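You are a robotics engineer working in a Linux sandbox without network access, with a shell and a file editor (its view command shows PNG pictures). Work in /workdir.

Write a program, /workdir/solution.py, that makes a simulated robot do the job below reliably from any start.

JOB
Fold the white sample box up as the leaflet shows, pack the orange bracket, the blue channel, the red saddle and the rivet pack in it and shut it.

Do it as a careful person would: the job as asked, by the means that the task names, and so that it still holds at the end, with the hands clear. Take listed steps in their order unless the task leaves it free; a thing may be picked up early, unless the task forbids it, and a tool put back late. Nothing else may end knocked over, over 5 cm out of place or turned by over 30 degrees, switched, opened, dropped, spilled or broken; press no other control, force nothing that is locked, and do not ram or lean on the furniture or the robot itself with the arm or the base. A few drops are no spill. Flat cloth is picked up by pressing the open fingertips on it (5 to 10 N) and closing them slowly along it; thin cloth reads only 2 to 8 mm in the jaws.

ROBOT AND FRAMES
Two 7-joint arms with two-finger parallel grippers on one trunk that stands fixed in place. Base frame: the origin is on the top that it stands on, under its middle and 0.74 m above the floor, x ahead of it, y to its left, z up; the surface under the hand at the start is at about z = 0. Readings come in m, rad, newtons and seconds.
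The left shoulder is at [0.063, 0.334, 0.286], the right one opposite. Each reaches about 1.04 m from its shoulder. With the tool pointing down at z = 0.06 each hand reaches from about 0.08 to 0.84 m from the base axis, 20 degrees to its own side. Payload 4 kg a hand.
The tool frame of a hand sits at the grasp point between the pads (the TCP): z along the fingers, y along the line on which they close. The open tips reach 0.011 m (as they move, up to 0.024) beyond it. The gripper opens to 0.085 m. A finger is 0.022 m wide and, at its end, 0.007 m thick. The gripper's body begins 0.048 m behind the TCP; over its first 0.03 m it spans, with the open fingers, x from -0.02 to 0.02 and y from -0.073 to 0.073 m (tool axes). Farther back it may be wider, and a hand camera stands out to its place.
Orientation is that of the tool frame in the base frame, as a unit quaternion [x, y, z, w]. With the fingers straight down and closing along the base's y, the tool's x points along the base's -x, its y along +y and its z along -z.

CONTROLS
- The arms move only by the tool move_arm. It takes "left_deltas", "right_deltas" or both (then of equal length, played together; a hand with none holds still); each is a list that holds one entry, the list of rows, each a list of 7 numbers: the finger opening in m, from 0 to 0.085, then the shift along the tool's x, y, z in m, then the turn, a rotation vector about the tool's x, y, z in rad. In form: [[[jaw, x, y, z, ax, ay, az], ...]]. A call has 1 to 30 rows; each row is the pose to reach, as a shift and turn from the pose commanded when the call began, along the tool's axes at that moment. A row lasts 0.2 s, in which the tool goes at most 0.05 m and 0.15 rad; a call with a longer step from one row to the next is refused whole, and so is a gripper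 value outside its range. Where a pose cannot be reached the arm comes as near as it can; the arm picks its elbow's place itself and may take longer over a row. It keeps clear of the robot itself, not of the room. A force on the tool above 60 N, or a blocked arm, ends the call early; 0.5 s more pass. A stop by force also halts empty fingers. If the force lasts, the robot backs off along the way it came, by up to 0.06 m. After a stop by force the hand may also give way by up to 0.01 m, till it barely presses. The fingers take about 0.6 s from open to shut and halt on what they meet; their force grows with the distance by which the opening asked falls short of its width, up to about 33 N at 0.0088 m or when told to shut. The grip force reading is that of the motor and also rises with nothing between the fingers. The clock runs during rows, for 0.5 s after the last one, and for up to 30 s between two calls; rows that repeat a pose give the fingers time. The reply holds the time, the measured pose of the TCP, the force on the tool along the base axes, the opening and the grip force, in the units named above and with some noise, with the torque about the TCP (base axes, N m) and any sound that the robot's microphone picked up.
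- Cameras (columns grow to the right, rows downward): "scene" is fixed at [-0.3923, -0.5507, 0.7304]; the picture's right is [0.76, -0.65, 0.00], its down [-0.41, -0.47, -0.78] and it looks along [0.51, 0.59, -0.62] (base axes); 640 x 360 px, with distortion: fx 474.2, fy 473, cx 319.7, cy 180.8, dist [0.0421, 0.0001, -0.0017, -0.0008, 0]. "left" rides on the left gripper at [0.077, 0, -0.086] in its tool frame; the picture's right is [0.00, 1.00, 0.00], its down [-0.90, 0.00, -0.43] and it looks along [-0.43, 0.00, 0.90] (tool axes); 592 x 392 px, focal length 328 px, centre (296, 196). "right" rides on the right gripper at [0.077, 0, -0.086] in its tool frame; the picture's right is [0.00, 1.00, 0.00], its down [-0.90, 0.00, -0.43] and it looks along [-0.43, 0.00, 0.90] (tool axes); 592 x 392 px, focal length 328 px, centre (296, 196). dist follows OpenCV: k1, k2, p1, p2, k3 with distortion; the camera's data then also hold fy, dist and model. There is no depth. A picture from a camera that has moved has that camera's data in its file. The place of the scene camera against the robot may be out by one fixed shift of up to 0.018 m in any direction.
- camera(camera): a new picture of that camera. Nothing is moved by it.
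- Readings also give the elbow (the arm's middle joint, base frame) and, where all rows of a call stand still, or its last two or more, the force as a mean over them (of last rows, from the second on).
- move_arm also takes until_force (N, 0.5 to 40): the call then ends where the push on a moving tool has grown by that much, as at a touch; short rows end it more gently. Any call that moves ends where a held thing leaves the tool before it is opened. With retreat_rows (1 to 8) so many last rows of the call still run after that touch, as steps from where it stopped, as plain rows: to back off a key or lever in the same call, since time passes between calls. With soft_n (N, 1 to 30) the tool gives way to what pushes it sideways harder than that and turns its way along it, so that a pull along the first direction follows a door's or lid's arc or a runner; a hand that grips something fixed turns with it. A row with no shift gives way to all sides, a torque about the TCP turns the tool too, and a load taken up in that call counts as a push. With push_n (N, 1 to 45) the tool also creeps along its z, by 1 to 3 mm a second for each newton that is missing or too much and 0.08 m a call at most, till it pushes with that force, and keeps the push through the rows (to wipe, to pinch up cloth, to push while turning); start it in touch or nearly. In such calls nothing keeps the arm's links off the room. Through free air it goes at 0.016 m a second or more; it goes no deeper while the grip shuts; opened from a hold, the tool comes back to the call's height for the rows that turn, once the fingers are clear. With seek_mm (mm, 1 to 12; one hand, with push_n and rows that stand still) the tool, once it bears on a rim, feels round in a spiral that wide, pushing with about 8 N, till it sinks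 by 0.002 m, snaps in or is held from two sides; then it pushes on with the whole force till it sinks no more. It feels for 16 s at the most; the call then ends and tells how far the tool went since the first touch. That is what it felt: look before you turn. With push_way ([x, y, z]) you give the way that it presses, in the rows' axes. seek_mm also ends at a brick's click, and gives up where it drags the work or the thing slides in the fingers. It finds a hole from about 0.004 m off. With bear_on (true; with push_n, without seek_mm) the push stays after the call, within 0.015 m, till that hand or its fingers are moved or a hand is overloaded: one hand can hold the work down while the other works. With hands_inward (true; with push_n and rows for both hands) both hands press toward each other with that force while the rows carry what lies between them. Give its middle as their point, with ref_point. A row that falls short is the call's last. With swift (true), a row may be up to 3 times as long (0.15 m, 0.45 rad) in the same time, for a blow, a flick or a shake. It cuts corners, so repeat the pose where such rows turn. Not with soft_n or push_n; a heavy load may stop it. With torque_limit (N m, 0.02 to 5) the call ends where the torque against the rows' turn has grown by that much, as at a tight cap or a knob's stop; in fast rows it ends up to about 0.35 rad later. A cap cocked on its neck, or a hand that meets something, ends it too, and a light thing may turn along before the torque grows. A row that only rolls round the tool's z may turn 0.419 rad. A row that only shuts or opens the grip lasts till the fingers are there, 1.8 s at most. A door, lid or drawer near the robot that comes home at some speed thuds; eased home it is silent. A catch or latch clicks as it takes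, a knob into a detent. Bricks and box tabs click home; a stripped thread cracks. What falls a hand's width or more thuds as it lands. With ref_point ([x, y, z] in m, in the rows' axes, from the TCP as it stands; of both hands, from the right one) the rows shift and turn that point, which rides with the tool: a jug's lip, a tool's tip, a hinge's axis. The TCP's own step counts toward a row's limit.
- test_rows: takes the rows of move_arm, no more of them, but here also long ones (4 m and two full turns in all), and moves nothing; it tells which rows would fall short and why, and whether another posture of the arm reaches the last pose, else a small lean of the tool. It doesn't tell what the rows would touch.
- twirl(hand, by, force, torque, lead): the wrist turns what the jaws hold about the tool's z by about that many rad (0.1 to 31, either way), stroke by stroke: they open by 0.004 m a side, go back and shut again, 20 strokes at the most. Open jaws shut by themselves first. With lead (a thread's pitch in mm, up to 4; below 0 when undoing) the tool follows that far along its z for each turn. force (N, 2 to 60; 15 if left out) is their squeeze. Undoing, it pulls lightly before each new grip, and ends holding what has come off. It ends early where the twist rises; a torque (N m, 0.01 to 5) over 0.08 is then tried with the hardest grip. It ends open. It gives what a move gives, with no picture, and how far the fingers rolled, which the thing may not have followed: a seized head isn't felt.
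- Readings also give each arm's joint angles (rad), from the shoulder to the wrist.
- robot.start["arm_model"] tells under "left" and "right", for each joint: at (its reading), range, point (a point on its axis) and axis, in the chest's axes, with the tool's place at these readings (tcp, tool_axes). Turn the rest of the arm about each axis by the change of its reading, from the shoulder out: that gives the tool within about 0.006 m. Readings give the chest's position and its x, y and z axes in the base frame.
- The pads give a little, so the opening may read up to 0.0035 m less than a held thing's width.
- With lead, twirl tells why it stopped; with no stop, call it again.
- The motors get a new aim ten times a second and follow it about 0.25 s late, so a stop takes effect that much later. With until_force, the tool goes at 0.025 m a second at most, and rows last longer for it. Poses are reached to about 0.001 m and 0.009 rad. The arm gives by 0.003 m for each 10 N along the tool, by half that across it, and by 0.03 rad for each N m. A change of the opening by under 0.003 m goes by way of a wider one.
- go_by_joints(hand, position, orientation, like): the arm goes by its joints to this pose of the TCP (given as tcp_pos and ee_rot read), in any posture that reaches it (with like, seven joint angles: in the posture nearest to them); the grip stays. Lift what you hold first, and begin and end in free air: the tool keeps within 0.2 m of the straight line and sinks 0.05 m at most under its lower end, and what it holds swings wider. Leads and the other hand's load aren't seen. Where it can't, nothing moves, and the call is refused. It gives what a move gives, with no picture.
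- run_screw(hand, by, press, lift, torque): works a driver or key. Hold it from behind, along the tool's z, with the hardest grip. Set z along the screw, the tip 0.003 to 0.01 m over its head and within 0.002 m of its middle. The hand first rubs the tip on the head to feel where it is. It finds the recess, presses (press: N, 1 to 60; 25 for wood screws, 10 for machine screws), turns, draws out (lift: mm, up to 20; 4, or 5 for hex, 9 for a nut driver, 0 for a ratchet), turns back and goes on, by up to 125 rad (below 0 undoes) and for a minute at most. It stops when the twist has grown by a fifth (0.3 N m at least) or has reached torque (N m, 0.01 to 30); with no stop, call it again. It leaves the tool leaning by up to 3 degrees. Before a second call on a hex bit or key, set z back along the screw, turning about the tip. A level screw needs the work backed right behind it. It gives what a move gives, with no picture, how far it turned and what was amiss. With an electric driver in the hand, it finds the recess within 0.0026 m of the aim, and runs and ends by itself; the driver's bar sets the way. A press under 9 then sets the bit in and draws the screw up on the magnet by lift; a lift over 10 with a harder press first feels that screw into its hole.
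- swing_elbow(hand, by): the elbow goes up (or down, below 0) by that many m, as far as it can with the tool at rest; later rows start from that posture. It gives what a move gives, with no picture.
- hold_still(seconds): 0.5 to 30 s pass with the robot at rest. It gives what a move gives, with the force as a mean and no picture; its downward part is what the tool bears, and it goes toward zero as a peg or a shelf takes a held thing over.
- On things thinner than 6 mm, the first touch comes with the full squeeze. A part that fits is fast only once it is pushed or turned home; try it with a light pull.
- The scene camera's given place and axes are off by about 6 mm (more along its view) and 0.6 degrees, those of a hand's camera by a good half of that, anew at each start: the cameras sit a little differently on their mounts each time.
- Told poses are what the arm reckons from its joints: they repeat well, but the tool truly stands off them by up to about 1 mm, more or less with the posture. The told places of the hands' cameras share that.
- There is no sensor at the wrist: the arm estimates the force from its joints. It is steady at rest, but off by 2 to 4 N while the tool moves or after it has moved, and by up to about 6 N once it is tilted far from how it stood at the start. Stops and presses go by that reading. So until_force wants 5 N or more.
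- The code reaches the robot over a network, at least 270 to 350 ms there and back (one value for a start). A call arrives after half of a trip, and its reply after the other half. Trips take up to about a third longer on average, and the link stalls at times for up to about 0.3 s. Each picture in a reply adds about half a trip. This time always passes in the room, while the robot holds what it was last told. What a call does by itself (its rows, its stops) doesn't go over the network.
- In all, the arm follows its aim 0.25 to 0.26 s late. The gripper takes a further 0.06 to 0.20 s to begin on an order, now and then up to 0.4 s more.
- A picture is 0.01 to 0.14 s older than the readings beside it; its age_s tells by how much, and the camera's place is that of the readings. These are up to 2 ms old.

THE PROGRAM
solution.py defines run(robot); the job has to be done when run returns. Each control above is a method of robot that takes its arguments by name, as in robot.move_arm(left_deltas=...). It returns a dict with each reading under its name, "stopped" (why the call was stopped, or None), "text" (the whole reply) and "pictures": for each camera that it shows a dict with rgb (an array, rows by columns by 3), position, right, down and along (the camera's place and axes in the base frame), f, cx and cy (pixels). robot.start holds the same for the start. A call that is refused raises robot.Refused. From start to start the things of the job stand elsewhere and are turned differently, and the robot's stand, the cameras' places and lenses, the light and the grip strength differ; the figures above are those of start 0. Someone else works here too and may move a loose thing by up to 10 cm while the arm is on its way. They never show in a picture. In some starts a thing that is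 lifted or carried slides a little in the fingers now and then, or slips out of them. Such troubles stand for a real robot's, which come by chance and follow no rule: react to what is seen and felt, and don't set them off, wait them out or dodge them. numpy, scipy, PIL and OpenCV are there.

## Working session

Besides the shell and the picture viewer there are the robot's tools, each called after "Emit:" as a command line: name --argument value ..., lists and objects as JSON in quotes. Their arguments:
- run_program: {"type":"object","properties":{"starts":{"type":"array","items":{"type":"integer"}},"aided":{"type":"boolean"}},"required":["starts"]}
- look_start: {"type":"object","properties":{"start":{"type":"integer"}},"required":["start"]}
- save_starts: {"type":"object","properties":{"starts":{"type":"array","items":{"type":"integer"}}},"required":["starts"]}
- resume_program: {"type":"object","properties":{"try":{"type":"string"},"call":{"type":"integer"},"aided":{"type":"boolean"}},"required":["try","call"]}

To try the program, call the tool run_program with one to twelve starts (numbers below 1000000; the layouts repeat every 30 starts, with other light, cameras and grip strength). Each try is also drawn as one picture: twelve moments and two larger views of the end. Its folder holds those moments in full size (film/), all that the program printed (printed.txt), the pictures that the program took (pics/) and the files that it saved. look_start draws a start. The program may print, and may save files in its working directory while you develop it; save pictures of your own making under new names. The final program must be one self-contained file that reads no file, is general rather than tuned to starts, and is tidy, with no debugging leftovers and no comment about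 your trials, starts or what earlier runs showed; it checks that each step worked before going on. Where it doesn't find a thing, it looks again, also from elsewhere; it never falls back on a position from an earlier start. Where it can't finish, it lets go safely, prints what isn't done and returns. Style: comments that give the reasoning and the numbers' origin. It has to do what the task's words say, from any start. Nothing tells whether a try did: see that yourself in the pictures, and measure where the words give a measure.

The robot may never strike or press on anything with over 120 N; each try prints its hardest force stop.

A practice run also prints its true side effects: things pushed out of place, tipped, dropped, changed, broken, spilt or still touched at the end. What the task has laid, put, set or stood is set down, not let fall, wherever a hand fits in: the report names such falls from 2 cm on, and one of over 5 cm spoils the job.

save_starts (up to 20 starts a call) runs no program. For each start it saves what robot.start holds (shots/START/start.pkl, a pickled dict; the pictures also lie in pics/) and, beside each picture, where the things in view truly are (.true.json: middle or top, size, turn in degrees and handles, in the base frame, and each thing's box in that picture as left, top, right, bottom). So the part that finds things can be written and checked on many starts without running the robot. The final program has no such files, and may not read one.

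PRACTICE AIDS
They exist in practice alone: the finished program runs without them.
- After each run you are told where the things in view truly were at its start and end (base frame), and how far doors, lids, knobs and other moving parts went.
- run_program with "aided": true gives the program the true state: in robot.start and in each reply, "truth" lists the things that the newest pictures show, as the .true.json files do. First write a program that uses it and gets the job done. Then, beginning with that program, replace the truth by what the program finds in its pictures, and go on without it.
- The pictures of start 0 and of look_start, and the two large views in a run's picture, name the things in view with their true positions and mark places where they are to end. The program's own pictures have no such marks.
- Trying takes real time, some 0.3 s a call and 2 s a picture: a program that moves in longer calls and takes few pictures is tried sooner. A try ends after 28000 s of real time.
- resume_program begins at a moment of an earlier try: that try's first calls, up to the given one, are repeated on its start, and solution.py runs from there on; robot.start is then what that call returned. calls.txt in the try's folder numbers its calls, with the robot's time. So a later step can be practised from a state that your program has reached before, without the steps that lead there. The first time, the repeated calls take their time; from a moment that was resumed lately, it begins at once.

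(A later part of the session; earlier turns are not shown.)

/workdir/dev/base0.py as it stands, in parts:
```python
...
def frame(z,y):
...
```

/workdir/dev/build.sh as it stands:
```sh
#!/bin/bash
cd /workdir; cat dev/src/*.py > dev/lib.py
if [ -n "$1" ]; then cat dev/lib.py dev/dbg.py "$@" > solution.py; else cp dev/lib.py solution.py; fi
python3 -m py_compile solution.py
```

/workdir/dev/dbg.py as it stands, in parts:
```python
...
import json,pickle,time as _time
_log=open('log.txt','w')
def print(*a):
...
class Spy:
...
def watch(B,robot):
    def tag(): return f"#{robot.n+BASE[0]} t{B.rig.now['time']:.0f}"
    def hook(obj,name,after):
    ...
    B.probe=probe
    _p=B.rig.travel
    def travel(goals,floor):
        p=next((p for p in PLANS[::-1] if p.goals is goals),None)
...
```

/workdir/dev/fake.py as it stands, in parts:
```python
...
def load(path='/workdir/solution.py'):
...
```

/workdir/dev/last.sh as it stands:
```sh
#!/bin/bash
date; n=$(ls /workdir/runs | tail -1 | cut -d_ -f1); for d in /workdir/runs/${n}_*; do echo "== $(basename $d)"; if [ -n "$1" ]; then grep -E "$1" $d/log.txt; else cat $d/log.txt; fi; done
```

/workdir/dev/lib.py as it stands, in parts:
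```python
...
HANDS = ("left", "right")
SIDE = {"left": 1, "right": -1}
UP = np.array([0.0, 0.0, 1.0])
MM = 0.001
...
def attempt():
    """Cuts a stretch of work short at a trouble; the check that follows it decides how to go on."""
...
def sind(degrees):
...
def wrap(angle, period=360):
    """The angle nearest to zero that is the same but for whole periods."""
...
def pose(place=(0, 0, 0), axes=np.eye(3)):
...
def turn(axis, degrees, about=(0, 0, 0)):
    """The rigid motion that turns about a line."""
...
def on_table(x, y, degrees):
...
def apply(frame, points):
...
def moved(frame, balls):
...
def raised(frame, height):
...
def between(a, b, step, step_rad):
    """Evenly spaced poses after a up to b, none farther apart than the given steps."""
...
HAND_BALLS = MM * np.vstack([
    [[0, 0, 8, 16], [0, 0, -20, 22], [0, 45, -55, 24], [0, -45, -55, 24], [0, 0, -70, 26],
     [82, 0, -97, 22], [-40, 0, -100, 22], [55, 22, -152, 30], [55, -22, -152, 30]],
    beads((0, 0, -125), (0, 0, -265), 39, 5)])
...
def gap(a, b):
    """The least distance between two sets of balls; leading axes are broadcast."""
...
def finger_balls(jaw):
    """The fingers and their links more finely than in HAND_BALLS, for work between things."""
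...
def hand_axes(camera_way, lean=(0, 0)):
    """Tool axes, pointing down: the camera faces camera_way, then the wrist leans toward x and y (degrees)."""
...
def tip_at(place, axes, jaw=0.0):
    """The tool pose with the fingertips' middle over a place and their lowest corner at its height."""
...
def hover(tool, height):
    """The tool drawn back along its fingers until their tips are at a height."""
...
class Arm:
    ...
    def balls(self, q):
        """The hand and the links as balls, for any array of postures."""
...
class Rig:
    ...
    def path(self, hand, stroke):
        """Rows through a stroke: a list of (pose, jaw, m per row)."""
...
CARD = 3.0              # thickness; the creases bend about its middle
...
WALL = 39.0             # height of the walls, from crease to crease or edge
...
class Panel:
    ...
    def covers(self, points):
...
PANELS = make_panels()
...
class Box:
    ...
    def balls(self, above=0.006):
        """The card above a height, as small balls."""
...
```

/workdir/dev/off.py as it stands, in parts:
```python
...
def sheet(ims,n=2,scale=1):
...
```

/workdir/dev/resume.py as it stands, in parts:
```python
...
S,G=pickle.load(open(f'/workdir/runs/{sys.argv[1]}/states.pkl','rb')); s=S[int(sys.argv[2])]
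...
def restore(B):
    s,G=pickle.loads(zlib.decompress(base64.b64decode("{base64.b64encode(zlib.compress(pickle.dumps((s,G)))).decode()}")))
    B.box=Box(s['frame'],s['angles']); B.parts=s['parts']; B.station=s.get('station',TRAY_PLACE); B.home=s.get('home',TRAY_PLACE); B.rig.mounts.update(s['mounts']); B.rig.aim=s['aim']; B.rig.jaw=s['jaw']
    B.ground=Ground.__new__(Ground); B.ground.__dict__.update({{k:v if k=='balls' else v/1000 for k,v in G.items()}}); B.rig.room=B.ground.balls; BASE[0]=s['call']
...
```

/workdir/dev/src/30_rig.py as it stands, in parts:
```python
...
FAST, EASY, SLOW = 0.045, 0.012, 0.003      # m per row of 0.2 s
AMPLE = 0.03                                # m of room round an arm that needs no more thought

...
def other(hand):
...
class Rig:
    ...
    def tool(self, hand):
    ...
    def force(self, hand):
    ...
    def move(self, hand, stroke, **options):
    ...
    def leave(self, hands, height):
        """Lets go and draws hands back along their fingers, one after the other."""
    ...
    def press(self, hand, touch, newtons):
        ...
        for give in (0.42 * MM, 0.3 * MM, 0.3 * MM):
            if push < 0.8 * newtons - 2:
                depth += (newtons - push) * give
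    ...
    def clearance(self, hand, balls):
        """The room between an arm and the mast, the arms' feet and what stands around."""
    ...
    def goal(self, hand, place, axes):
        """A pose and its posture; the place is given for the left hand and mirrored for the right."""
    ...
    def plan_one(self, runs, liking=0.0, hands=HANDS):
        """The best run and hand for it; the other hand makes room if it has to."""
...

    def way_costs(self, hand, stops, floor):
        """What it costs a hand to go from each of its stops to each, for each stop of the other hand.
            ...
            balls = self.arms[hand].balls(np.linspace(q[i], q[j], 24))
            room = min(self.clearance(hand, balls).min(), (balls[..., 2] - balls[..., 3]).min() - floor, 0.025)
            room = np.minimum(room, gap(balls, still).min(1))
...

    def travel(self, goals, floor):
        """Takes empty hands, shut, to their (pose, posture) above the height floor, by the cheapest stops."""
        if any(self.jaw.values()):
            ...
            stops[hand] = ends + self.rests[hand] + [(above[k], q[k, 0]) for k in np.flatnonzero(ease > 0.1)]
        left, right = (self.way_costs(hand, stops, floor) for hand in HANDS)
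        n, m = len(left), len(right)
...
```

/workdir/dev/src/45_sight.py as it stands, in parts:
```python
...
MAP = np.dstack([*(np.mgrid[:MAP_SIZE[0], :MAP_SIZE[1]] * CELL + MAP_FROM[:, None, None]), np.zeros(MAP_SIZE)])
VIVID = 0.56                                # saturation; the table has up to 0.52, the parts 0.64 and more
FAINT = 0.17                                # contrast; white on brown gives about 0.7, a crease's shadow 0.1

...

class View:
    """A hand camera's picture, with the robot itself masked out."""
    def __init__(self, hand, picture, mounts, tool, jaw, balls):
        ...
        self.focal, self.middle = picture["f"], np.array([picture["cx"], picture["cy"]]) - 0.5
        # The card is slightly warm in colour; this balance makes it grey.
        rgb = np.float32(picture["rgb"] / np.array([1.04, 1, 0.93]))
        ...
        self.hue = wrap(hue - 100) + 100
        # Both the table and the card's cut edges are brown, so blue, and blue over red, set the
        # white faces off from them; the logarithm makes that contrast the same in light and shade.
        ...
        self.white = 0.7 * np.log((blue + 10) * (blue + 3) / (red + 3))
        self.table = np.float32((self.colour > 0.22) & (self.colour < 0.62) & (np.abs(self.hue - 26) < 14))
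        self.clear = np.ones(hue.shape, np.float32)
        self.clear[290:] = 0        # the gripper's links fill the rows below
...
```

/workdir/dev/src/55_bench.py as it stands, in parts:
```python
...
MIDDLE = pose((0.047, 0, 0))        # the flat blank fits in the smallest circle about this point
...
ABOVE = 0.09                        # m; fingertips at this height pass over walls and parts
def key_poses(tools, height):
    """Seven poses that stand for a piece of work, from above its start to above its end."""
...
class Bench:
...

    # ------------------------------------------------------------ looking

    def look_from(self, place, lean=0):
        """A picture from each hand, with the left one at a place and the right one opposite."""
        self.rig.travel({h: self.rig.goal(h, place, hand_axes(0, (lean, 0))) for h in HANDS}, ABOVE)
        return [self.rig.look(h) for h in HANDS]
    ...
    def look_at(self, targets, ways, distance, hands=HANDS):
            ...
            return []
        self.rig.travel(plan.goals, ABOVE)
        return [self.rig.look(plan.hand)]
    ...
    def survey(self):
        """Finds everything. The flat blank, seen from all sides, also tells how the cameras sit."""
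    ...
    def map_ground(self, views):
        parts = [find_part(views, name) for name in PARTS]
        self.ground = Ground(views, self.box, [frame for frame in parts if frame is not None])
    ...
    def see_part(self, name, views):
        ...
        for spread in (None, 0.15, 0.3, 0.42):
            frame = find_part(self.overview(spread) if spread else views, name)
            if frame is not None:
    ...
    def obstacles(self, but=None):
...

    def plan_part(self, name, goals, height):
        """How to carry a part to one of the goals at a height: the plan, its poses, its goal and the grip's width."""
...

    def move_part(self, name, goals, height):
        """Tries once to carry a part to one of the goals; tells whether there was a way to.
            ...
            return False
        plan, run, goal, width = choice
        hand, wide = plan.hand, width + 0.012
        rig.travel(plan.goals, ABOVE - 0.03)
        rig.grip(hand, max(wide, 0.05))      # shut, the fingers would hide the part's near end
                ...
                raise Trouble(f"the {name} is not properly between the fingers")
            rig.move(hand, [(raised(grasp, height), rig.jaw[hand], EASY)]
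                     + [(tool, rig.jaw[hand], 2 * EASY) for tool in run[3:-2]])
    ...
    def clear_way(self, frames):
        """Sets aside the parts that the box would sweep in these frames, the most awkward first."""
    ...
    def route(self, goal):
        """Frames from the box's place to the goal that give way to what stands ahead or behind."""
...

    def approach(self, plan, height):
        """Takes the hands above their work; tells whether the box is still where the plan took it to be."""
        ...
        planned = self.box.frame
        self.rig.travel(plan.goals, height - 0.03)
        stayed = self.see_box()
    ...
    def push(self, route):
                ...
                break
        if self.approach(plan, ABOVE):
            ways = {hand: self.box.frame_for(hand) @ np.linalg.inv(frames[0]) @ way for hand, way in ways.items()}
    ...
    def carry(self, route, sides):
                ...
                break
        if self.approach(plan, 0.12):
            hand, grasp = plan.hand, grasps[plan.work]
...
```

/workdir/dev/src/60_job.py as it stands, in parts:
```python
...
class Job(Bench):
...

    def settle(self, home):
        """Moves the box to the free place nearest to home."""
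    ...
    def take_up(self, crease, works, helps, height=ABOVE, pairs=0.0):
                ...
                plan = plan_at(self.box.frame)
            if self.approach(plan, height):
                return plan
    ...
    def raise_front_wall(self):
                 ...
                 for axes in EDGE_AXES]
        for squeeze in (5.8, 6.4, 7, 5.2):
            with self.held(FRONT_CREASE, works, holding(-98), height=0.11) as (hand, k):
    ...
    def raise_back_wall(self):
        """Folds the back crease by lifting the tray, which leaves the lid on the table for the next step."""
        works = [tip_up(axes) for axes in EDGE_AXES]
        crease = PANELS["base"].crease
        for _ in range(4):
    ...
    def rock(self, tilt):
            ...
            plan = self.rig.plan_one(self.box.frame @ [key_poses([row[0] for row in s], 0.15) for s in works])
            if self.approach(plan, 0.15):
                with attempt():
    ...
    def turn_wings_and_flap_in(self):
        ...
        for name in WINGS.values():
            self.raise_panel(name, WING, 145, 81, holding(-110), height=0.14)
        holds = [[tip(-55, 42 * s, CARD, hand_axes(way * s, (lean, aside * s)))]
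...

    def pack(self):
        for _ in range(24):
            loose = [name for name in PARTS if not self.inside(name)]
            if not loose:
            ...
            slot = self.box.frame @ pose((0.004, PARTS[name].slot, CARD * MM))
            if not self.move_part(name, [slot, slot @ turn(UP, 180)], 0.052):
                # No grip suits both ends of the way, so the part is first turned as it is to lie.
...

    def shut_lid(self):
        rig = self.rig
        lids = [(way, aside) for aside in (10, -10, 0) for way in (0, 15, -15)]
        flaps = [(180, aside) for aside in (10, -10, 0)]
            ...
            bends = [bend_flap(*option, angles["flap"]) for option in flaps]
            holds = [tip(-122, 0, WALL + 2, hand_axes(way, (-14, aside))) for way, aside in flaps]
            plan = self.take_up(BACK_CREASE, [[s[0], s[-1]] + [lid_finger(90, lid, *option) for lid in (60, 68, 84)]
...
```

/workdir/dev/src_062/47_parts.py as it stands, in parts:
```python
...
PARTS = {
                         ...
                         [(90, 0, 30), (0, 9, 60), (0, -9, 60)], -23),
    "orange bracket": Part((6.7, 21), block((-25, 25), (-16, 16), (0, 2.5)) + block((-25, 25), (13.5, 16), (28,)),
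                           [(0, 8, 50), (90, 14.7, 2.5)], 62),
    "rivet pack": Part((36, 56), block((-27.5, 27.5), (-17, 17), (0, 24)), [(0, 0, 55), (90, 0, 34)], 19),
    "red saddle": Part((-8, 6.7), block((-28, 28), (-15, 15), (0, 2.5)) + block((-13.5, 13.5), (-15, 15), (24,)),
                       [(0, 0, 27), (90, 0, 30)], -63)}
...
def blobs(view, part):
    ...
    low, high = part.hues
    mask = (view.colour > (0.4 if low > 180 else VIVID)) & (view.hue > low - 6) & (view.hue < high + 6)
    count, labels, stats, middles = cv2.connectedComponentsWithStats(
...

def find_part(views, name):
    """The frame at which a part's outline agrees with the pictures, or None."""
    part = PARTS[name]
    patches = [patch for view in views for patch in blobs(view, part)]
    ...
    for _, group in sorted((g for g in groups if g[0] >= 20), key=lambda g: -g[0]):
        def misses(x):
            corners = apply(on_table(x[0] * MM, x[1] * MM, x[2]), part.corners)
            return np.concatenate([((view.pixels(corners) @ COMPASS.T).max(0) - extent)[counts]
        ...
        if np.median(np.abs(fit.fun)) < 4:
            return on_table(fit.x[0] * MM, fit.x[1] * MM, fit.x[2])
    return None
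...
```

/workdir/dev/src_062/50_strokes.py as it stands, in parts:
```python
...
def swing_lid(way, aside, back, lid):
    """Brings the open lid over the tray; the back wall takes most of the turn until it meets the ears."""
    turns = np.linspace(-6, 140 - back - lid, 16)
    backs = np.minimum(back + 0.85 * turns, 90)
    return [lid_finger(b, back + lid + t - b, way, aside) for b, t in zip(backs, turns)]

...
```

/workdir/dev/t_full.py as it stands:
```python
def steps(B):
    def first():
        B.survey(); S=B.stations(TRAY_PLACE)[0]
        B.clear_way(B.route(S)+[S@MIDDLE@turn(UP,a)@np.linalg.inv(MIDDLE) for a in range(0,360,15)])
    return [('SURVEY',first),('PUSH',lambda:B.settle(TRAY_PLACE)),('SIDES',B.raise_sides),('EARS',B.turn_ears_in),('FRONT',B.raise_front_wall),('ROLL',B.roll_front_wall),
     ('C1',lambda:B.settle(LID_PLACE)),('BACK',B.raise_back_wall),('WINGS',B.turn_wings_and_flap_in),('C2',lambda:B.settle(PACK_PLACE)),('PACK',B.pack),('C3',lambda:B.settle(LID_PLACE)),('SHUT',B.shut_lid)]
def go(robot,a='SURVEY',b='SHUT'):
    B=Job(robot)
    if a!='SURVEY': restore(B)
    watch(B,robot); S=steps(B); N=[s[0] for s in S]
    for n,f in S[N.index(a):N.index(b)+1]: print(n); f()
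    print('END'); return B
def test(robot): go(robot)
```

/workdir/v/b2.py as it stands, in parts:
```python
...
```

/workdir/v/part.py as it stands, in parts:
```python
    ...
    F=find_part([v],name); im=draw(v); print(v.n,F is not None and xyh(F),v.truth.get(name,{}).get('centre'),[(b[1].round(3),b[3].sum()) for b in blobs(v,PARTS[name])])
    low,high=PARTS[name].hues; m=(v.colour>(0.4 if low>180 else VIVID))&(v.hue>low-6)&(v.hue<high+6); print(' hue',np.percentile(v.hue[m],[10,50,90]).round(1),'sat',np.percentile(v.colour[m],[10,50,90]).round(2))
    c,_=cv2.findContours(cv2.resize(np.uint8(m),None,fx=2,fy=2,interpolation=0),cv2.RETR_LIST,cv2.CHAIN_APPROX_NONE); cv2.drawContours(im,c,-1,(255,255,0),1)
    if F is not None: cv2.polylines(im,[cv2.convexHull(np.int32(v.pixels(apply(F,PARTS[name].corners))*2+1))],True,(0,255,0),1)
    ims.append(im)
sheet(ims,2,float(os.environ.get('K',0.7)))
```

View /workdir/v/a.png

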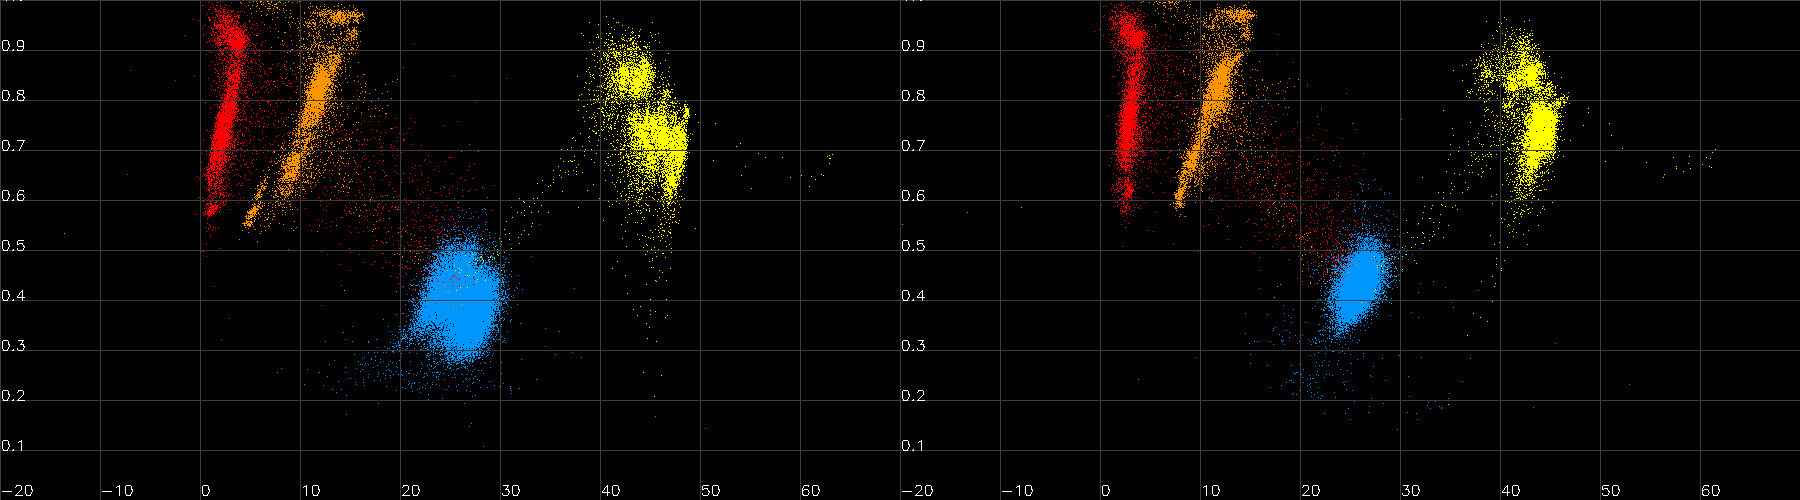

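```bash
cd /workdir && python3 - <<'E'
p='dev/src/45_sight.py'; s=open(p).read()
s=s.replace("VIVID = 0.56                                # saturation; the table has up to 0.52, the parts 0.64 and more\n","BROWN = np.array([0.42, 0.326, 0.254])      # the table's shares of red, green and blue where the card is grey\n")
a=s.index("        # The card is slightly warm"); b=s.index("        # Both the table and")
s=s[:a]+'''        # Each camera has its own colour cast, warm on average; the table's known brown takes it out.
        rgb = np.float32(picture["rgb"] / np.array([1.04, 1, 0.93]))
        browns = rgb[hues(rgb)[2]]
        if len(browns) > 5000:
            rgb *= BROWN / np.median(browns / browns.sum(1, keepdims=True), 0)
        hue, self.colour, table = hues(rgb)
        self.hue, self.table = hue, np.float32(table)
'''+s[b:]
s=s.replace("        self.table = np.float32((self.colour > 0.22) & (self.colour < 0.62) & (np.abs(self.hue - 26) < 14))\n","")
s=s.replace('''class View:''','''def hues(rgb):
    """A picture's hues in degrees, its saturations, and where it has the table's colour."""
    hue, colour, _ = cv2.split(cv2.cvtColor(cv2.GaussianBlur(rgb, (0, 0), 0.8), cv2.COLOR_RGB2HSV))
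    return wrap(hue - 100) + 100, colour, (colour > 0.22) & (colour < 0.62) & (np.abs(hue - 26) < 14)


class View:''')
open(p,'w').write(s)
p='dev/src/47_parts.py'; s=open(p).read()
s=s.replace("(6.7, 21)","(5.5, 21)").replace("(-8, 6.7)","(-8, 5.5)")
s=s.replace('''    mask = (view.colour > (0.4 if low > 180 else VIVID)) & (view.hue''','''    # The table has a hue of 26 and a saturation of up to 0.52; the parts have 0.55 under a sheen.
    vivid = view.colour > np.interp(np.abs(view.hue - 26), (8, 20, 60), (0.58, 0.47, 0.4))
    mask = vivid & (view.hue''')
open(p,'w').write(s)
p='v/part.py'; s=open(p).read()
s=s.replace("(v.colour>(0.4 if low>180 else VIVID))","(v.colour>np.interp(np.abs(v.hue - 26), (8, 20, 60), (0.58, 0.47, 0.4)))").replace("ims.append(im)","ims.append(im[150:600,300:900])").replace("sheet(ims,2,float(os.environ.get('K',0.7)))","pickle.dump(ims,open('/tmp/ims_'+sys.argv[2]+sys.argv[3],'wb')); sheet(ims,3)")
open(p,'w').write(s)
E
rm -f /tmp/ims_*; python3 v/part.py 062_start15 red 33;  python3 v/part.py 062_start3 blu 367 368 391; python3 v/part.py 062_start3 ora 405 414;  python3 v/part.py 062_start3 riv 429; python3 v/part.py 062_start3 red 445; python3 -c "
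import sys; sys.path.insert(0,'dev')
from off import *
sheet([i for f in sorted(glob.glob('/tmp/ims_*')) for i in pickle.load(open(f,'rb'))],4,.8)"
```

```text
33 [176.9, -369.2, 77.0] [0.176, -0.368, 0.012] [(array([ 0.177, -0.369,  0.012]), np.int64(24))]
 hue [1.  1.6 4.3] sat [0.54 0.58 0.7 ]
367 [64.8, -244.7, -4.7] [0.065, -0.242, 0.012] [(array([ 0.066, -0.244,  0.012]), np.int64(20))]
 hue [220.  222.  226.3] sat [0.7  0.8  0.94]
391 [250.1, -25.0, -0.3] [0.25, -0.02, 0.015] [(array([ 0.25 , -0.023,  0.012]), np.int64(24))]
 hue [220.2 221.5 224.4] sat [0.62 0.68 0.91]
405 [182.1, -376.8, -84.2] [0.185, -0.377, 0.014] [(array([ 0.194, -0.376,  0.012]), np.int64(24))]
 hue [12.6 13.5 15.5] sat [0.66 0.97 0.99]
414 [252.2, 66.4, -180.0] [0.252, 0.06, 0.017] [(array([0.252, 0.053, 0.012]), np.int64(24))]
 hue [ 2.8 11.  11.8] sat [0.66 0.79 0.87]
429 [251.7, 22.5, -0.3] [0.252, 0.02, 0.015] [(array([0.252, 0.023, 0.012]), np.int64(24))]
 hue [43.1 45.2 45.9] sat [0.66 0.74 0.78]
445 [251.5, -60.3, -179.3] [0.252, -0.063, 0.015] [(array([ 0.251, -0.061,  0.012]), np.int64(24))]
 hue [1.5 2.4 3.3] sat [0.58 0.72 0.76]
```

View /workdir/v/a.png

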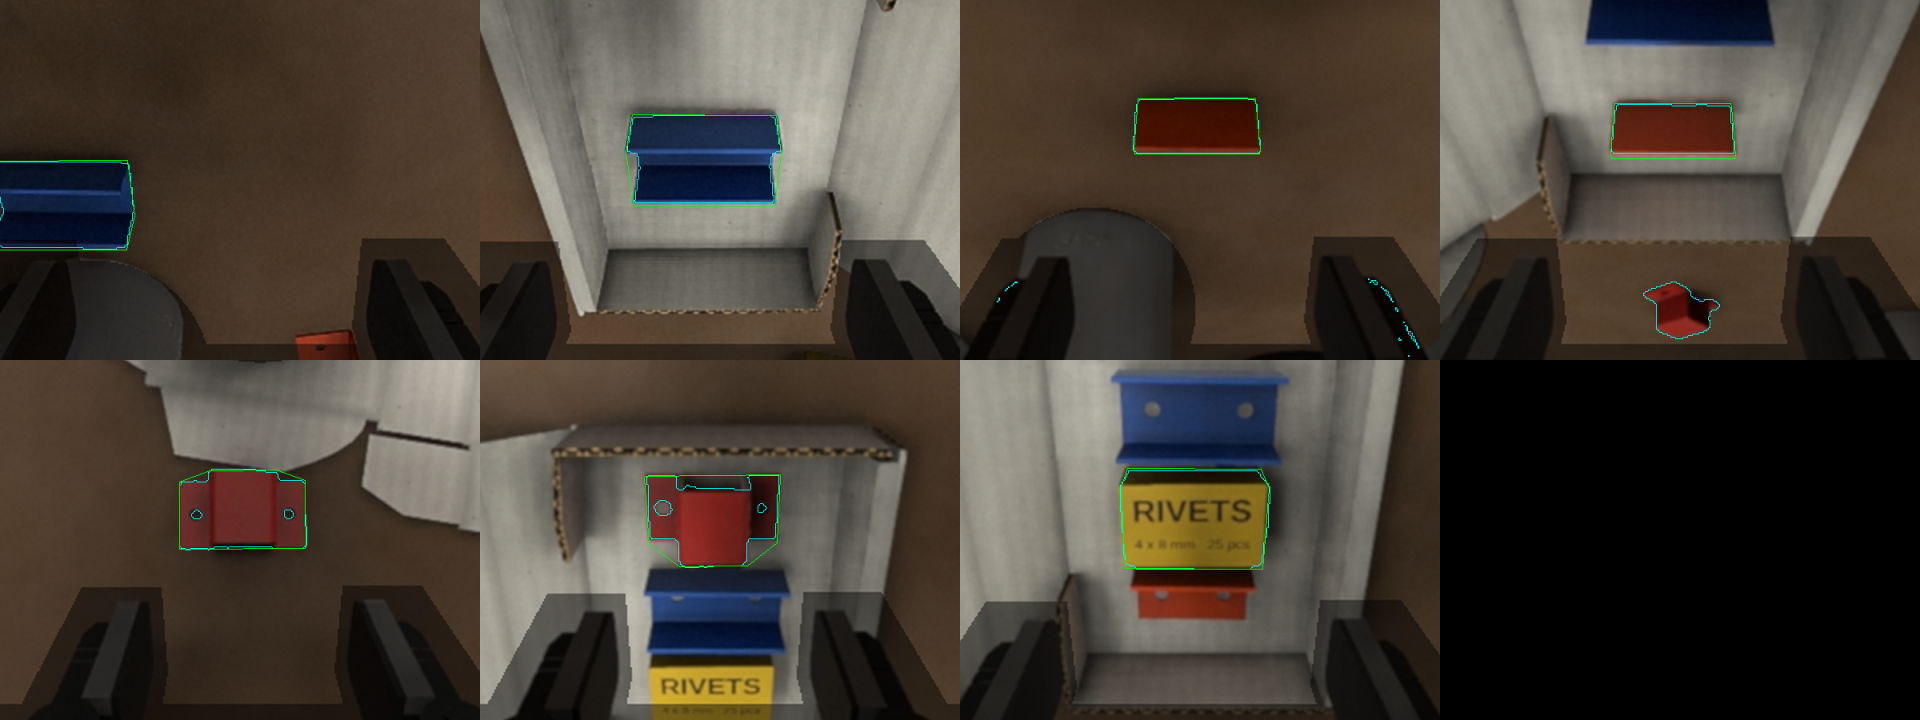

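```bash
cd /workdir && python3 - <<'E'
p='dev/src/47_parts.py'; s=open(p).read()
s=s.replace('''def find_part(views, name):
    """The frame at which a part's outline agrees with the pictures, or None."""
''','''def find_part(views, name, box):
    """The frame at which a part's outline agrees with the pictures, or None."""
''')
s=s.replace('''        def misses(x):
            corners = apply(on_table(x[0] * MM, x[1] * MM, x[2]), part.corners)''','''        floor = CARD * MM * PANELS["base"].covers(apply(np.linalg.inv(box.frame), [group[0][1]]))[0]

        def misses(x):
            corners = apply(raised(on_table(x[0] * MM, x[1] * MM, x[2]), floor), part.corners)''')
s=s.replace("return on_table(fit.x[0] * MM, fit.x[1] * MM, fit.x[2])","return raised(on_table(fit.x[0] * MM, fit.x[1] * MM, fit.x[2]), floor)")
open(p,'w').write(s)

p='dev/src/30_rig.py'; s=open(p).read()
s=s.replace("def way_costs(self, hand, stops, floor):","def way_costs(self, hand, stops, card):")
s=s.replace("room = min(self.clearance(hand, balls).min(), (balls[..., 2] - balls[..., 3]).min() - floor, 0.025)","""room = min(self.clearance(hand, balls).min(), gap(balls, card).min(),
                       (balls[..., 2] - balls[..., 3]).min() - LOW, 0.025)""")
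s=s.replace('''    def travel(self, goals, floor):
        """Takes empty hands, shut, to their (pose, posture) above the height floor, by the cheapest stops."""''','''    def travel(self, goals, card):
        """Takes empty hands, shut, to their (pose, posture) by the cheapest stops, clear of the card's balls."""''')
s=s.replace("self.way_costs(hand, stops, floor)","self.way_costs(hand, stops, card)")
s=s.replace("AMPLE = 0.03 ","LOW = 0.05                                  # m; the parts and the tray's walls stay below this\nAMPLE = 0.03 ")
s=s.replace("if push < 0.8 * newtons - 2:","if push < newtons - 4:")
open(p,'w').write(s)

p='dev/src/55_bench.py'; s=open(p).read()
s=s.replace('''    # ------------------------------------------------------------ looking
''','''    def travel(self, goals):
        self.rig.travel(goals, self.box.balls(LOW))

    # ------------------------------------------------------------ looking
''')
s=s.replace("self.rig.travel({h: self.rig.goal(h, place, hand_axes(0, (lean, 0))) for h in HANDS}, ABOVE)","self.travel({h: self.rig.goal(h, place, hand_axes(0, (lean, 0))) for h in HANDS})")
s=s.replace("self.rig.travel(plan.goals, ABOVE)","self.travel(plan.goals)").replace("self.rig.travel(plan.goals, height - 0.03)","self.travel(plan.goals)").replace("rig.travel(plan.goals, ABOVE - 0.03)","self.travel(plan.goals)")
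s=s.replace("def approach(self, plan, height):","def approach(self, plan):").replace("self.approach(plan, ABOVE)","self.approach(plan)").replace("self.approach(plan, 0.12)","self.approach(plan)")
s=s.replace("find_part(views, name) for","find_part(views, name, self.box) for").replace("if spread else views, name)","if spread else views, name, self.box)")
a=s.index("    def plan_part("); b=s.index("    def move_part(")
s=s[:a]+'''    def part_way(self, name, goal, height):
        """The frames through which a part is carried to a goal at a height, or None if the lid is in the way."""
        start, end = (raised(frame, height - frame[2, 3]) for frame in (self.parts[name], goal))
        for x in (max(start[0, 3], 0.13), end[0, 3]):      # first out from beside the mast, or round the lid
            bend = pose((x - start[0, 3], 0, 0)) @ start
            frames = [bend, *between(bend, end, 0.01, 0.1)]
            if gap(np.array([moved(frame, PARTS[name].balls) for frame in frames]), self.box.balls(0.03)).min() > 0.003:
                return np.array([self.parts[name], start, *key_poses(frames, 0)[1:-1], goal])
        return None

    def plan_part(self, name, goals, height):
        """How to carry a part to one of the goals at a height: the plan, its poses and the grip's width."""
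        around, options = self.obstacles(name), []
        ways = [way for goal in goals if (way := self.part_way(name, goal, height)) is not None]
        for grip, flip, lean in itertools.product(PARTS[name].grips, (-90, 90), range(-30, 31, 10)):
            direction, middle, width = grip
            liking = 0.15 * (grip == PARTS[name].grips[0]) - abs(lean) / 100
            # The tips stay 6 mm up, above card and flanges; the pads' middle is 9 mm higher.
            grasp = on_table(0, middle * MM, direction + flip) @ tip_at(
                np.array([-0.009 * sind(lean), 0, 0.006]), hand_axes(0, (lean, 0)), width * MM)
            hand = np.vstack([finger_balls((width + 9) * MM), HAND_BALLS[4:]])
            for rank, way in enumerate(ways):
                tools = way @ grasp
                room = min(gap(moved(tools[k], hand), around) for k in (0, -1))
                if room > 0:
                    options.append(([hover(tools[0], ABOVE), *tools, hover(tools[-1], ABOVE)], width * MM,
                                    liking + 50 * min(room, 0.006) - rank / 50))
        if not options:
            return None
        plan = self.rig.plan_one(np.array([o[0] for o in options]), np.array([o[2] for o in options]))
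        return (plan, *options[plan.work][:2]) if plan.ease > 0.05 else None

'''+s[b:]
s=s.replace("plan, run, goal, width = choice","plan, run, width = choice")
s=s.replace("rig.move(hand, [(raised(grasp, height), rig.jaw[hand], EASY)]","rig.move(hand, [(raised(grasp, height - frame[2, 3]), rig.jaw[hand], EASY)]")
open(p,'w').write(s)

p='dev/src/50_strokes.py'; s=open(p).read()
s=s.replace('''    turns = np.linspace(-6, 140 - back - lid, 16)
    backs = np.minimum(back + 0.85 * turns, 90)
    return [lid_finger(b, back + lid + t - b, way, aside) for b, t in zip(backs, turns)]''','''    turns = np.linspace(0, 143 - back - lid, 16)
    backs = np.minimum(back + 0.85 * turns, 90)
    stroke = [lid_finger(b, back + lid + t - b, way, aside) for b, t in zip(backs, turns)]
    return [(pose((0.02, 0, 0)) @ stroke[0][0], 0, 2 * EASY), *stroke]''')
open(p,'w').write(s)

p='dev/src/60_job.py'; s=open(p).read()
s=s.replace("self.approach(plan, height)","self.approach(plan)").replace("self.approach(plan, 0.15)","self.approach(plan)")
s=s.replace("(5.8, 6.4, 7, 5.2)","(6.6, 7.2, 6, 7.8, 6.6)")
s=s.replace("WING, 145, 81,","WING, 156, 87,")
s=s.replace("turn(UP, 180)], 0.052)","turn(UP, 180)], 0.048)")
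s=s.replace("tip(-122, 0, WALL + 2, hand_axes(way, (-14, aside)))","tip(-121, 0, WALL - 1, hand_axes(way, (-22, aside)))")
s=s.replace('''    def settle(self, home):''','''    def make_room(self):
        """Clears a circle in which the flat blank can be turned, and pushes it there."""
        self.survey()
        station = self.stations(TRAY_PLACE)[0]
        self.clear_way(self.route(station) + [station @ turn(UP, degrees, MIDDLE[:3, 3]) for degrees in range(0, 360, 15)])
        self.settle(TRAY_PLACE)

    def settle(self, home):''')
s=s.replace('''        works = [tip_up(axes) for axes in EDGE_AXES]
''','''        self.settle(LID_PLACE)
        works = [tip_up(axes) for axes in EDGE_AXES]
''').replace('''    def pack(self):
''','''    def pack(self):
        self.settle(PACK_PLACE)
''').replace('''    def shut_lid(self):
''','''    def shut_lid(self):
        self.settle(LID_PLACE)
''')
s=s.rstrip('\n')+'''

    def let_go(self):
        """Opens what still grips, and takes both hands up and away from the box."""
        with attempt():
            self.rig.leave(HANDS, 0.17)
        with attempt():
            self.travel({hand: self.rig.rests[hand][0] for hand in HANDS})


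def run(robot):
    job = Job(robot)
    steps = [("making room", job.make_room), ("sides up", job.raise_sides), ("ears in", job.turn_ears_in),
             ("front wall up", job.raise_front_wall), ("front wall rolled in", job.roll_front_wall),
             ("back wall up", job.raise_back_wall), ("wings and flap in", job.turn_wings_and_flap_in),
             ("parts packed", job.pack), ("lid shut", job.shut_lid)]
    try:
        while steps:
            steps[0][1]()
            steps.pop(0)
        print("The box is folded, packed and shut.")
    except (Trouble, robot.Refused) as why:
        print(f"Stopped: {why}. Not done: {', '.join(name for name, _ in steps)}.")
    job.let_go()

'''
open(p,'w').write(s)
open('dev/t_full.py','w').write('''def steps(B):
    return [('SURVEY',B.make_room),('SIDES',B.raise_sides),('EARS',B.turn_ears_in),('FRONT',B.raise_front_wall),('ROLL',B.roll_front_wall),
     ('BACK',B.raise_back_wall),('WINGS',B.turn_wings_and_flap_in),('PACK',B.pack),('SHUT',B.shut_lid)]
def go(robot,a='SURVEY',b='SHUT',skip=()):
    B=Job(robot)
    if a!='SURVEY': restore(B)
    watch(B,robot); S=steps(B); N=[s[0] for s in S]
    try:
        for n,f in S[N.index(a):N.index(b)+1]:
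            if n not in skip: print(n); f()
        print('END')
    except Trouble as why: print('FAILED',why)
    if b=='SHUT': B.let_go()
    return B
def test(robot): go(robot)
''')
p='dev/dbg.py'; s=open(p).read()
s=s.replace('''    _p=B.rig.travel
''','''    def strokelog(r,h,crease,stroke):
        R=(B.box.frame@crease)[:3,:3]
        _log2.write(f"{tag()} {h[0]} n{len(stroke)} e{((B.rig.tool(h)-B.rig.aim[h])[:3,3]@R*1000).round(1).tolist()} F{(B.rig.force(h)@R).round(1).tolist()} other F{(B.rig.force(other(h))@R).round(1).tolist()} split{(B.box.split@R*1000*SIDE[h]).round(1)[:2]}\\n"); _log2.flush()
    hook(B,'stroke',strokelog)
    _p=B.rig.travel
''').replace("_log=open('log.txt','w')","_log=open('log.txt','w'); _log2=open('log2.txt','w')")
open(p,'w').write(s)
E
grep -n -A3 -E "^(WINGS|BACK)" runs/062_start3/log.txt; python3 dev/resume.py 062_start3 280; echo "def test(robot): go(robot,'WINGS',skip=['PACK'])" > dev/t.py; dev/build.sh dev/state.py dev/t_full.py dev/t.py
```

```text
53:BACK
54-#267 t769 BOX SOUGHT 229,-61,90 s0.78 e-0.5+0.6+0.1
55-#271 t784 box 228,-60,90 s0.70 e+0.2+1.0-0.2
56-#280 t814 box 229,-62,90 s0.82 tilt45 e-1.1-0.7+0.3 BW=46/0
57:WINGS
58-#284 t832 box 228,-62,90 s0.79 tilt45 e-0.3+0.7-0.0
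59-#294 t862 box 228,-62,90 s0.79 tilt45 e+0.6+0.5-0.2 BW=46/45 LW=62/84
60-   plan r ease 0.51 w0 h5
resume call 278
```

Emit:
resume_program --try "062_start3" --call 278 --aided true

```text
start 3: the program ran to its end; ended at 814 s after 0 calls; force stops 0; side effects: none; picture: runs/063_start3/film.png
truly, at the start (base frame, m): white sample box middle [0.256, -0.02, 0.002], turned 83.0 degrees; orange bracket middle [0.185, -0.377, 0.014], turned -85.0 degrees; white sample box inside top [0.254, -0.02, 0.003], turned 83.0 degrees; blue channel middle [0.055, -0.24, 0.012], turned -4.0 degrees; red saddle middle [0.157, 0.201, 0.012], turned -139.0 degrees; rivet pack middle [0.337, -0.237, 0.012], turned 158.0 degrees; white sample box inner wall middle [0.379, -0.036, 0.002], turned to 0.0 degrees (shut 90.0, open 0.0); white sample box wall top middle [0.357, -0.033, 0.002], turned to -0.0 degrees (shut 90.0, open 0.0); white sample box front wall middle [0.334, -0.03, 0.002], turned to -0.0 degrees (shut 90.0, open 0.0); white sample box right front ear middle [0.35, 0.085, 0.002], turned to 0.0 degrees (shut 90.0, open 0.0); white sample box left front ear middle [0.32, -0.145, 0.002], turned to 0.0 degrees (shut 90.0, open 0.0); white sample box right side middle [0.271, 0.095, 0.002], turned to 0.0 degrees (shut 90.0, open 0.0); white sample box left side middle [0.241, -0.135, 0.002], turned to 0.0 degrees (shut 90.0, open 0.0); white sample box back wall middle [0.178, -0.01, 0.002], turned to -0.0 degrees (shut 90.0, open 0.0); white sample box right back ear middle [0.193, 0.105, 0.002], turned to 0.0 degrees (shut 90.0, open 0.0); white sample box left back ear middle [0.163, -0.125, 0.002], turned to 0.0 degrees (shut 90.0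, open 0.0)
truly, at the end (base frame, m): white sample box middle [0.229, -0.044, 0.043], turned 0.0 degrees; orange bracket middle [0.185, -0.377, 0.014], turned -85.0 degrees; blue channel middle [0.055, -0.24, 0.012], turned -4.0 degrees; red saddle middle [0.244, 0.261, 0.012], turned -139.0 degrees; rivet pack middle [0.337, -0.237, 0.012], turned 158.0 degrees; white sample box wall top middle [0.229, -0.056, 0.111], turned to 86.1 degrees (shut 90.0, open 0.0); white sample box front wall middle [0.229, -0.073, 0.099], turned to 89.2 degrees (shut 90.0, open 0.0); white sample box inner wall middle [0.229, -0.067, 0.094], turned to 92.8 degrees (shut 90.0, open 0.0); white sample box right front ear middle [0.301, -0.07, 0.097], turned to 89.5 degrees (shut 90.0, open 0.0); white sample box left front ear middle [0.156, -0.07, 0.097], turned to 89.5 degrees (shut 90.0, open 0.0); white sample box right side middle [0.325, -0.031, 0.057], turned to 89.3 degrees (shut 90.0, open 0.0); white sample box left side middle [0.132, -0.03, 0.057], turned to 88.8 degrees (shut 90.0, open 0.0); white sample box lid flap middle [0.229, 0.16, 0.003], turned to -0.0 degrees (shut 90.0, open 0.0); white sample box right lid wing middle [0.335, 0.093, 0.002], turned to 0.0 degrees (shut 90.0, open 0.0); white sample box lid middle [0.229, 0.091, 0.002], turned to 0.7 degrees (shut 90.0, open 0.0); white sample box right back ear middle [0.303, 0.01, 0.017], turned to 85.2 degrees (shut 90.0, open 0.0)
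truly, parts that move: white sample box inner wall turns from 90 (shut) to 0 (open) degrees: 0 at the start, -0.2 to 125.2 on the way, 92.8 at the end; white sample box wall top turns from 90 (shut) to 0 (open) degrees: -0 at the start, -0.4 to 88.9 on the way, 86.1 at the end; white sample box front wall turns from 90 (shut) to 0 (open) degrees: -0 at the start, -0 to 90.7 on the way, 89.2 at the end; white sample box right front ear turns from 90 (shut) to 0 (open) degrees: 0 at the start, -37.7 to 155.2 on the way, 89.5 at the end; white sample box left front ear turns from 90 (shut) to 0 (open) degrees: 0 at the start, -41.5 to 149.1 on the way, 89.5 at the end; white sample box right side turns from 90 (shut) to 0 (open) degrees: 0 at the start, 0 to 148 on the way, 89.3 at the end; white sample box left side turns from 90 (shut) to 0 (open) degrees: 0 at the start, 0 to 149.5 on the way, 88.8 at the end; white sample box back wall turns from 90 (shut) to 0 (open) degrees: -0 at the start, -0.5 to 90.6 on the way, 45.1 at the end
```

```bash
cd /workdir && dev/last.sh | cut -c1-220
```

```text
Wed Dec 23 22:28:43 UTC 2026
== 063_start3
WINGS
rn_wings_and_flap_in
  File "solution.py",line 1558,in raise_panel
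  File "solution.py",line 1529,in held
  File "solution.py",line 1505,in take_up
  File "solution.py",line 591,in balls
  File "solution.py",line 580,in places
KeyError: 'left tab'
```

```bash
cd /workdir && sed -i "s/B.box=Box(s\['frame'\],s\['angles'\])/B.box=Box(s['frame']).folded(s['angles'])/" dev/resume.py && python3 dev/resume.py 062_start3 280; dev/build.sh dev/state.py dev/t_full.py dev/t.py
```

```text
resume call 278
```

Emit:
resume_program --try "062_start3" --call 278 --aided true

```text
start 3: the program ran to its end; ended at 909 s after 24 calls; force stops 0; side effects: none; picture: runs/064_start3/film.png
truly, at the start (base frame, m): white sample box middle [0.256, -0.02, 0.002], turned 83.0 degrees; orange bracket middle [0.185, -0.377, 0.014], turned -85.0 degrees; white sample box inside top [0.254, -0.02, 0.003], turned 83.0 degrees; blue channel middle [0.055, -0.24, 0.012], turned -4.0 degrees; red saddle middle [0.157, 0.201, 0.012], turned -139.0 degrees; rivet pack middle [0.337, -0.237, 0.012], turned 158.0 degrees; white sample box inner wall middle [0.379, -0.036, 0.002], turned to 0.0 degrees (shut 90.0, open 0.0); white sample box wall top middle [0.357, -0.033, 0.002], turned to -0.0 degrees (shut 90.0, open 0.0); white sample box front wall middle [0.334, -0.03, 0.002], turned to -0.0 degrees (shut 90.0, open 0.0); white sample box right front ear middle [0.35, 0.085, 0.002], turned to 0.0 degrees (shut 90.0, open 0.0); white sample box left front ear middle [0.32, -0.145, 0.002], turned to 0.0 degrees (shut 90.0, open 0.0); white sample box right side middle [0.271, 0.095, 0.002], turned to 0.0 degrees (shut 90.0, open 0.0); white sample box left side middle [0.241, -0.135, 0.002], turned to 0.0 degrees (shut 90.0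, open 0.0); white sample box back wall middle [0.178, -0.01, 0.002], turned to -0.0 degrees (shut 90.0, open 0.0); white sample box right back ear middle [0.193, 0.105, 0.002], turned to 0.0 degrees (shut 90.0, open 0.0); white sample box left back ear middle [0.163, -0.125, 0.002], turned to 0.0 degrees (shut 90.0, open 0.0)
truly, at the end (base frame, m): white sample box middle [0.229, -0.044, 0.043], turned 0.0 degrees; orange bracket middle [0.185, -0.377, 0.014], turned -85.0 degrees; white sample box inside top [0.229, -0.042, 0.043], turned 0.0 degrees; blue channel middle [0.055, -0.24, 0.012], turned -4.0 degrees; red saddle middle [0.244, 0.261, 0.012], turned -139.0 degrees; rivet pack middle [0.337, -0.237, 0.012], turned 158.0 degrees; white sample box wall top middle [0.229, -0.056, 0.111], turned to 86.1 degrees (shut 90.0, open 0.0); white sample box front wall middle [0.229, -0.073, 0.099], turned to 89.2 degrees (shut 90.0, open 0.0); white sample box inner wall middle [0.229, -0.067, 0.094], turned to 92.8 degrees (shut 90.0, open 0.0); white sample box right side middle [0.325, -0.031, 0.057], turned to 89.3 degrees (shut 90.0, open 0.0); white sample box right lid wing middle [0.335, 0.093, 0.002], turned to 0.0 degrees (shut 90.0, open 0.0); white sample box lid flap middle [0.229, 0.16, 0.003], turned to -0.0 degrees (shut 90.0, open 0.0); white sample box lid middle [0.229, 0.091, 0.002], turned to 0.7 degrees (shut 90.0, open 0.0); white sample box right back ear middle [0.303, 0.01, 0.017], turned to 85.2 degrees (shut 90.0, open 0.0); white sample box left side middle [0.132, -0.03, 0.057], turned to 88.8 degrees (shut 90.0, open 0.0); white sample box back wall middle [0.229, 0.017, 0.002], turned to 44.8 degrees (shut 90.0, open 0.0)
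truly, parts that move: white sample box inner wall turns from 90 (shut) to 0 (open) degrees: 0 at the start, 0 to 92.8 on the way, 92.8 at the end; white sample box wall top turns from 90 (shut) to 0 (open) degrees: -0 at the start, -0 to 86.1 on the way, 86.1 at the end; white sample box front wall turns from 90 (shut) to 0 (open) degrees: -0 at the start, -0 to 89.2 on the way, 89.2 at the end; white sample box right front ear turns from 90 (shut) to 0 (open) degrees: 0 at the start, 0 to 0 on the way, 0 at the end; white sample box left front ear turns from 90 (shut) to 0 (open) degrees: 0 at the start, 0 to 0 on the way, 0 at the end; white sample box right side turns from 90 (shut) to 0 (open) degrees: 0 at the start, 0 to 89.3 on the way, 89.3 at the end; white sample box left side turns from 90 (shut) to 0 (open) degrees: 0 at the start, 0 to 88.8 on the way, 88.8 at the end; white sample box back wall turns from 90 (shut) to 0 (open) degrees: -0 at the start, -0 to 44.8 on the way, 44.8 at the end
solution.py:643: RuntimeWarning: invalid value encountered in divide
  rgb *= BROWN / np.median(browns / browns.sum(1, keepdims=True), 0)
```

```bash
cd /workdir && dev/last.sh | cut -c1-220
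```

```text
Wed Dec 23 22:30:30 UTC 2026
== 064_start3
WINGS
FAILED the box was not found
```

```bash
cd /workdir && sed -i 's|np.median(browns / browns.sum(1, keepdims=True), 0)|np.median(browns / np.maximum(browns.sum(1, keepdims=True), 1), 0)|' dev/src/45_sight.py; dev/build.sh dev/state.py dev/t_full.py dev/t.py; python3 v/b2.py 062_start3:294
```

```text
062_start3 0.974 [array([ 2.9,  1.9, -1.8,  1.3,  4.1,  3.9]), array([-1.6, -0.2, -3.1, -5.2,  6.2,  3.3])]
294 0.88 0.5537167238180382 [ 0.39369854 -0.3928063   0.        ]
```

Emit:
resume_program --try "062_start3" --call 278 --aided true

```text
start 3: the program ran to its end; ended at 1062 s after 101 calls; force stops 0; side effects: none; picture: runs/065_start3/film.png
truly, at the start (base frame, m): white sample box middle [0.256, -0.02, 0.002], turned 83.0 degrees; orange bracket middle [0.185, -0.377, 0.014], turned -85.0 degrees; white sample box inside top [0.254, -0.02, 0.003], turned 83.0 degrees; blue channel middle [0.055, -0.24, 0.012], turned -4.0 degrees; red saddle middle [0.157, 0.201, 0.012], turned -139.0 degrees; rivet pack middle [0.337, -0.237, 0.012], turned 158.0 degrees; white sample box inner wall middle [0.379, -0.036, 0.002], turned to 0.0 degrees (shut 90.0, open 0.0); white sample box wall top middle [0.357, -0.033, 0.002], turned to -0.0 degrees (shut 90.0, open 0.0); white sample box front wall middle [0.334, -0.03, 0.002], turned to -0.0 degrees (shut 90.0, open 0.0); white sample box right front ear middle [0.35, 0.085, 0.002], turned to 0.0 degrees (shut 90.0, open 0.0); white sample box left front ear middle [0.32, -0.145, 0.002], turned to 0.0 degrees (shut 90.0, open 0.0); white sample box right side middle [0.271, 0.095, 0.002], turned to 0.0 degrees (shut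 90.0, open 0.0); white sample box left side middle [0.241, -0.135, 0.002], turned to 0.0 degrees (shut 90.0, open 0.0); white sample box back wall middle [0.178, -0.01, 0.002], turned to -0.0 degrees (shut 90.0, open 0.0); white sample box right back ear middle [0.193, 0.105, 0.002], turned to 0.0 degrees (shut 90.0, open 0.0); white sample box left back ear middle [0.163, -0.125, 0.002], turned to 0.0 degrees (shut 90.0, open 0.0)
truly, at the end (base frame, m): white sample box middle [0.249, -0.063, 0.002], turned 0.0 degrees; orange bracket middle [0.185, -0.377, 0.014], turned -85.0 degrees; white sample box inside top [0.249, -0.061, 0.003], turned 0.0 degrees; blue channel middle [0.055, -0.24, 0.012], turned -4.0 degrees; red saddle middle [0.244, 0.261, 0.012], turned -139.0 degrees; rivet pack middle [0.337, -0.237, 0.012], turned 158.0 degrees; white sample box right front ear middle [0.322, -0.119, 0.021], turned to 89.5 degrees (shut 90.0, open 0.0); white sample box wall top middle [0.249, -0.119, 0.041], turned to 85.9 degrees (shut 90.0, open 0.0); white sample box front wall middle [0.249, -0.122, 0.021], turned to 89.2 degrees (shut 90.0, open 0.0); white sample box right lid wing middle [0.341, -0.059, 0.024], turned to 90.9 degrees (shut 90.0, open 0.0); white sample box right side middle [0.346, -0.063, 0.021], turned to 89.3 degrees (shut 90.0, open 0.0); white sample box inner wall middle [0.249, -0.115, 0.022], turned to 93.1 degrees (shut 90.0, open 0.0); white sample box lid flap middle [0.249, -0.111, 0.021], turned to 86.3 degrees (shut 90.0, open 0.0); white sample box lid middle [0.249, -0.057, 0.039], turned to 93.5 degrees (shut 90.0, open 0.0); white sample box back wall middle [0.249, -0.003, 0.021], turned to 88.6 degrees (shut 90.0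, open 0.0); white sample box left side middle [0.152, -0.063, 0.021], turned to 89.3 degrees (shut 90.0, open 0.0)
truly, parts that move: white sample box inner wall turns from 90 (shut) to 0 (open) degrees: 0 at the start, 0 to 93.1 on the way, 93.1 at the end; white sample box wall top turns from 90 (shut) to 0 (open) degrees: -0 at the start, -0 to 86.1 on the way, 85.9 at the end; white sample box front wall turns from 90 (shut) to 0 (open) degrees: -0 at the start, -0 to 90 on the way, 89.2 at the end; white sample box right front ear turns from 90 (shut) to 0 (open) degrees: 0 at the start, 0 to 89.5 on the way, 89.5 at the end; white sample box left front ear turns from 90 (shut) to 0 (open) degrees: 0 at the start, 0 to 0 on the way, 0 at the end; white sample box right side turns from 90 (shut) to 0 (open) degrees: 0 at the start, 0 to 89.3 on the way, 89.3 at the end; white sample box left side turns from 90 (shut) to 0 (open) degrees: 0 at the start, 0 to 89.3 on the way, 89.3 at the end; white sample box back wall turns from 90 (shut) to 0 (open) degrees: -0 at the start, -0 to 90.7 on the way, 88.6 at the end
```

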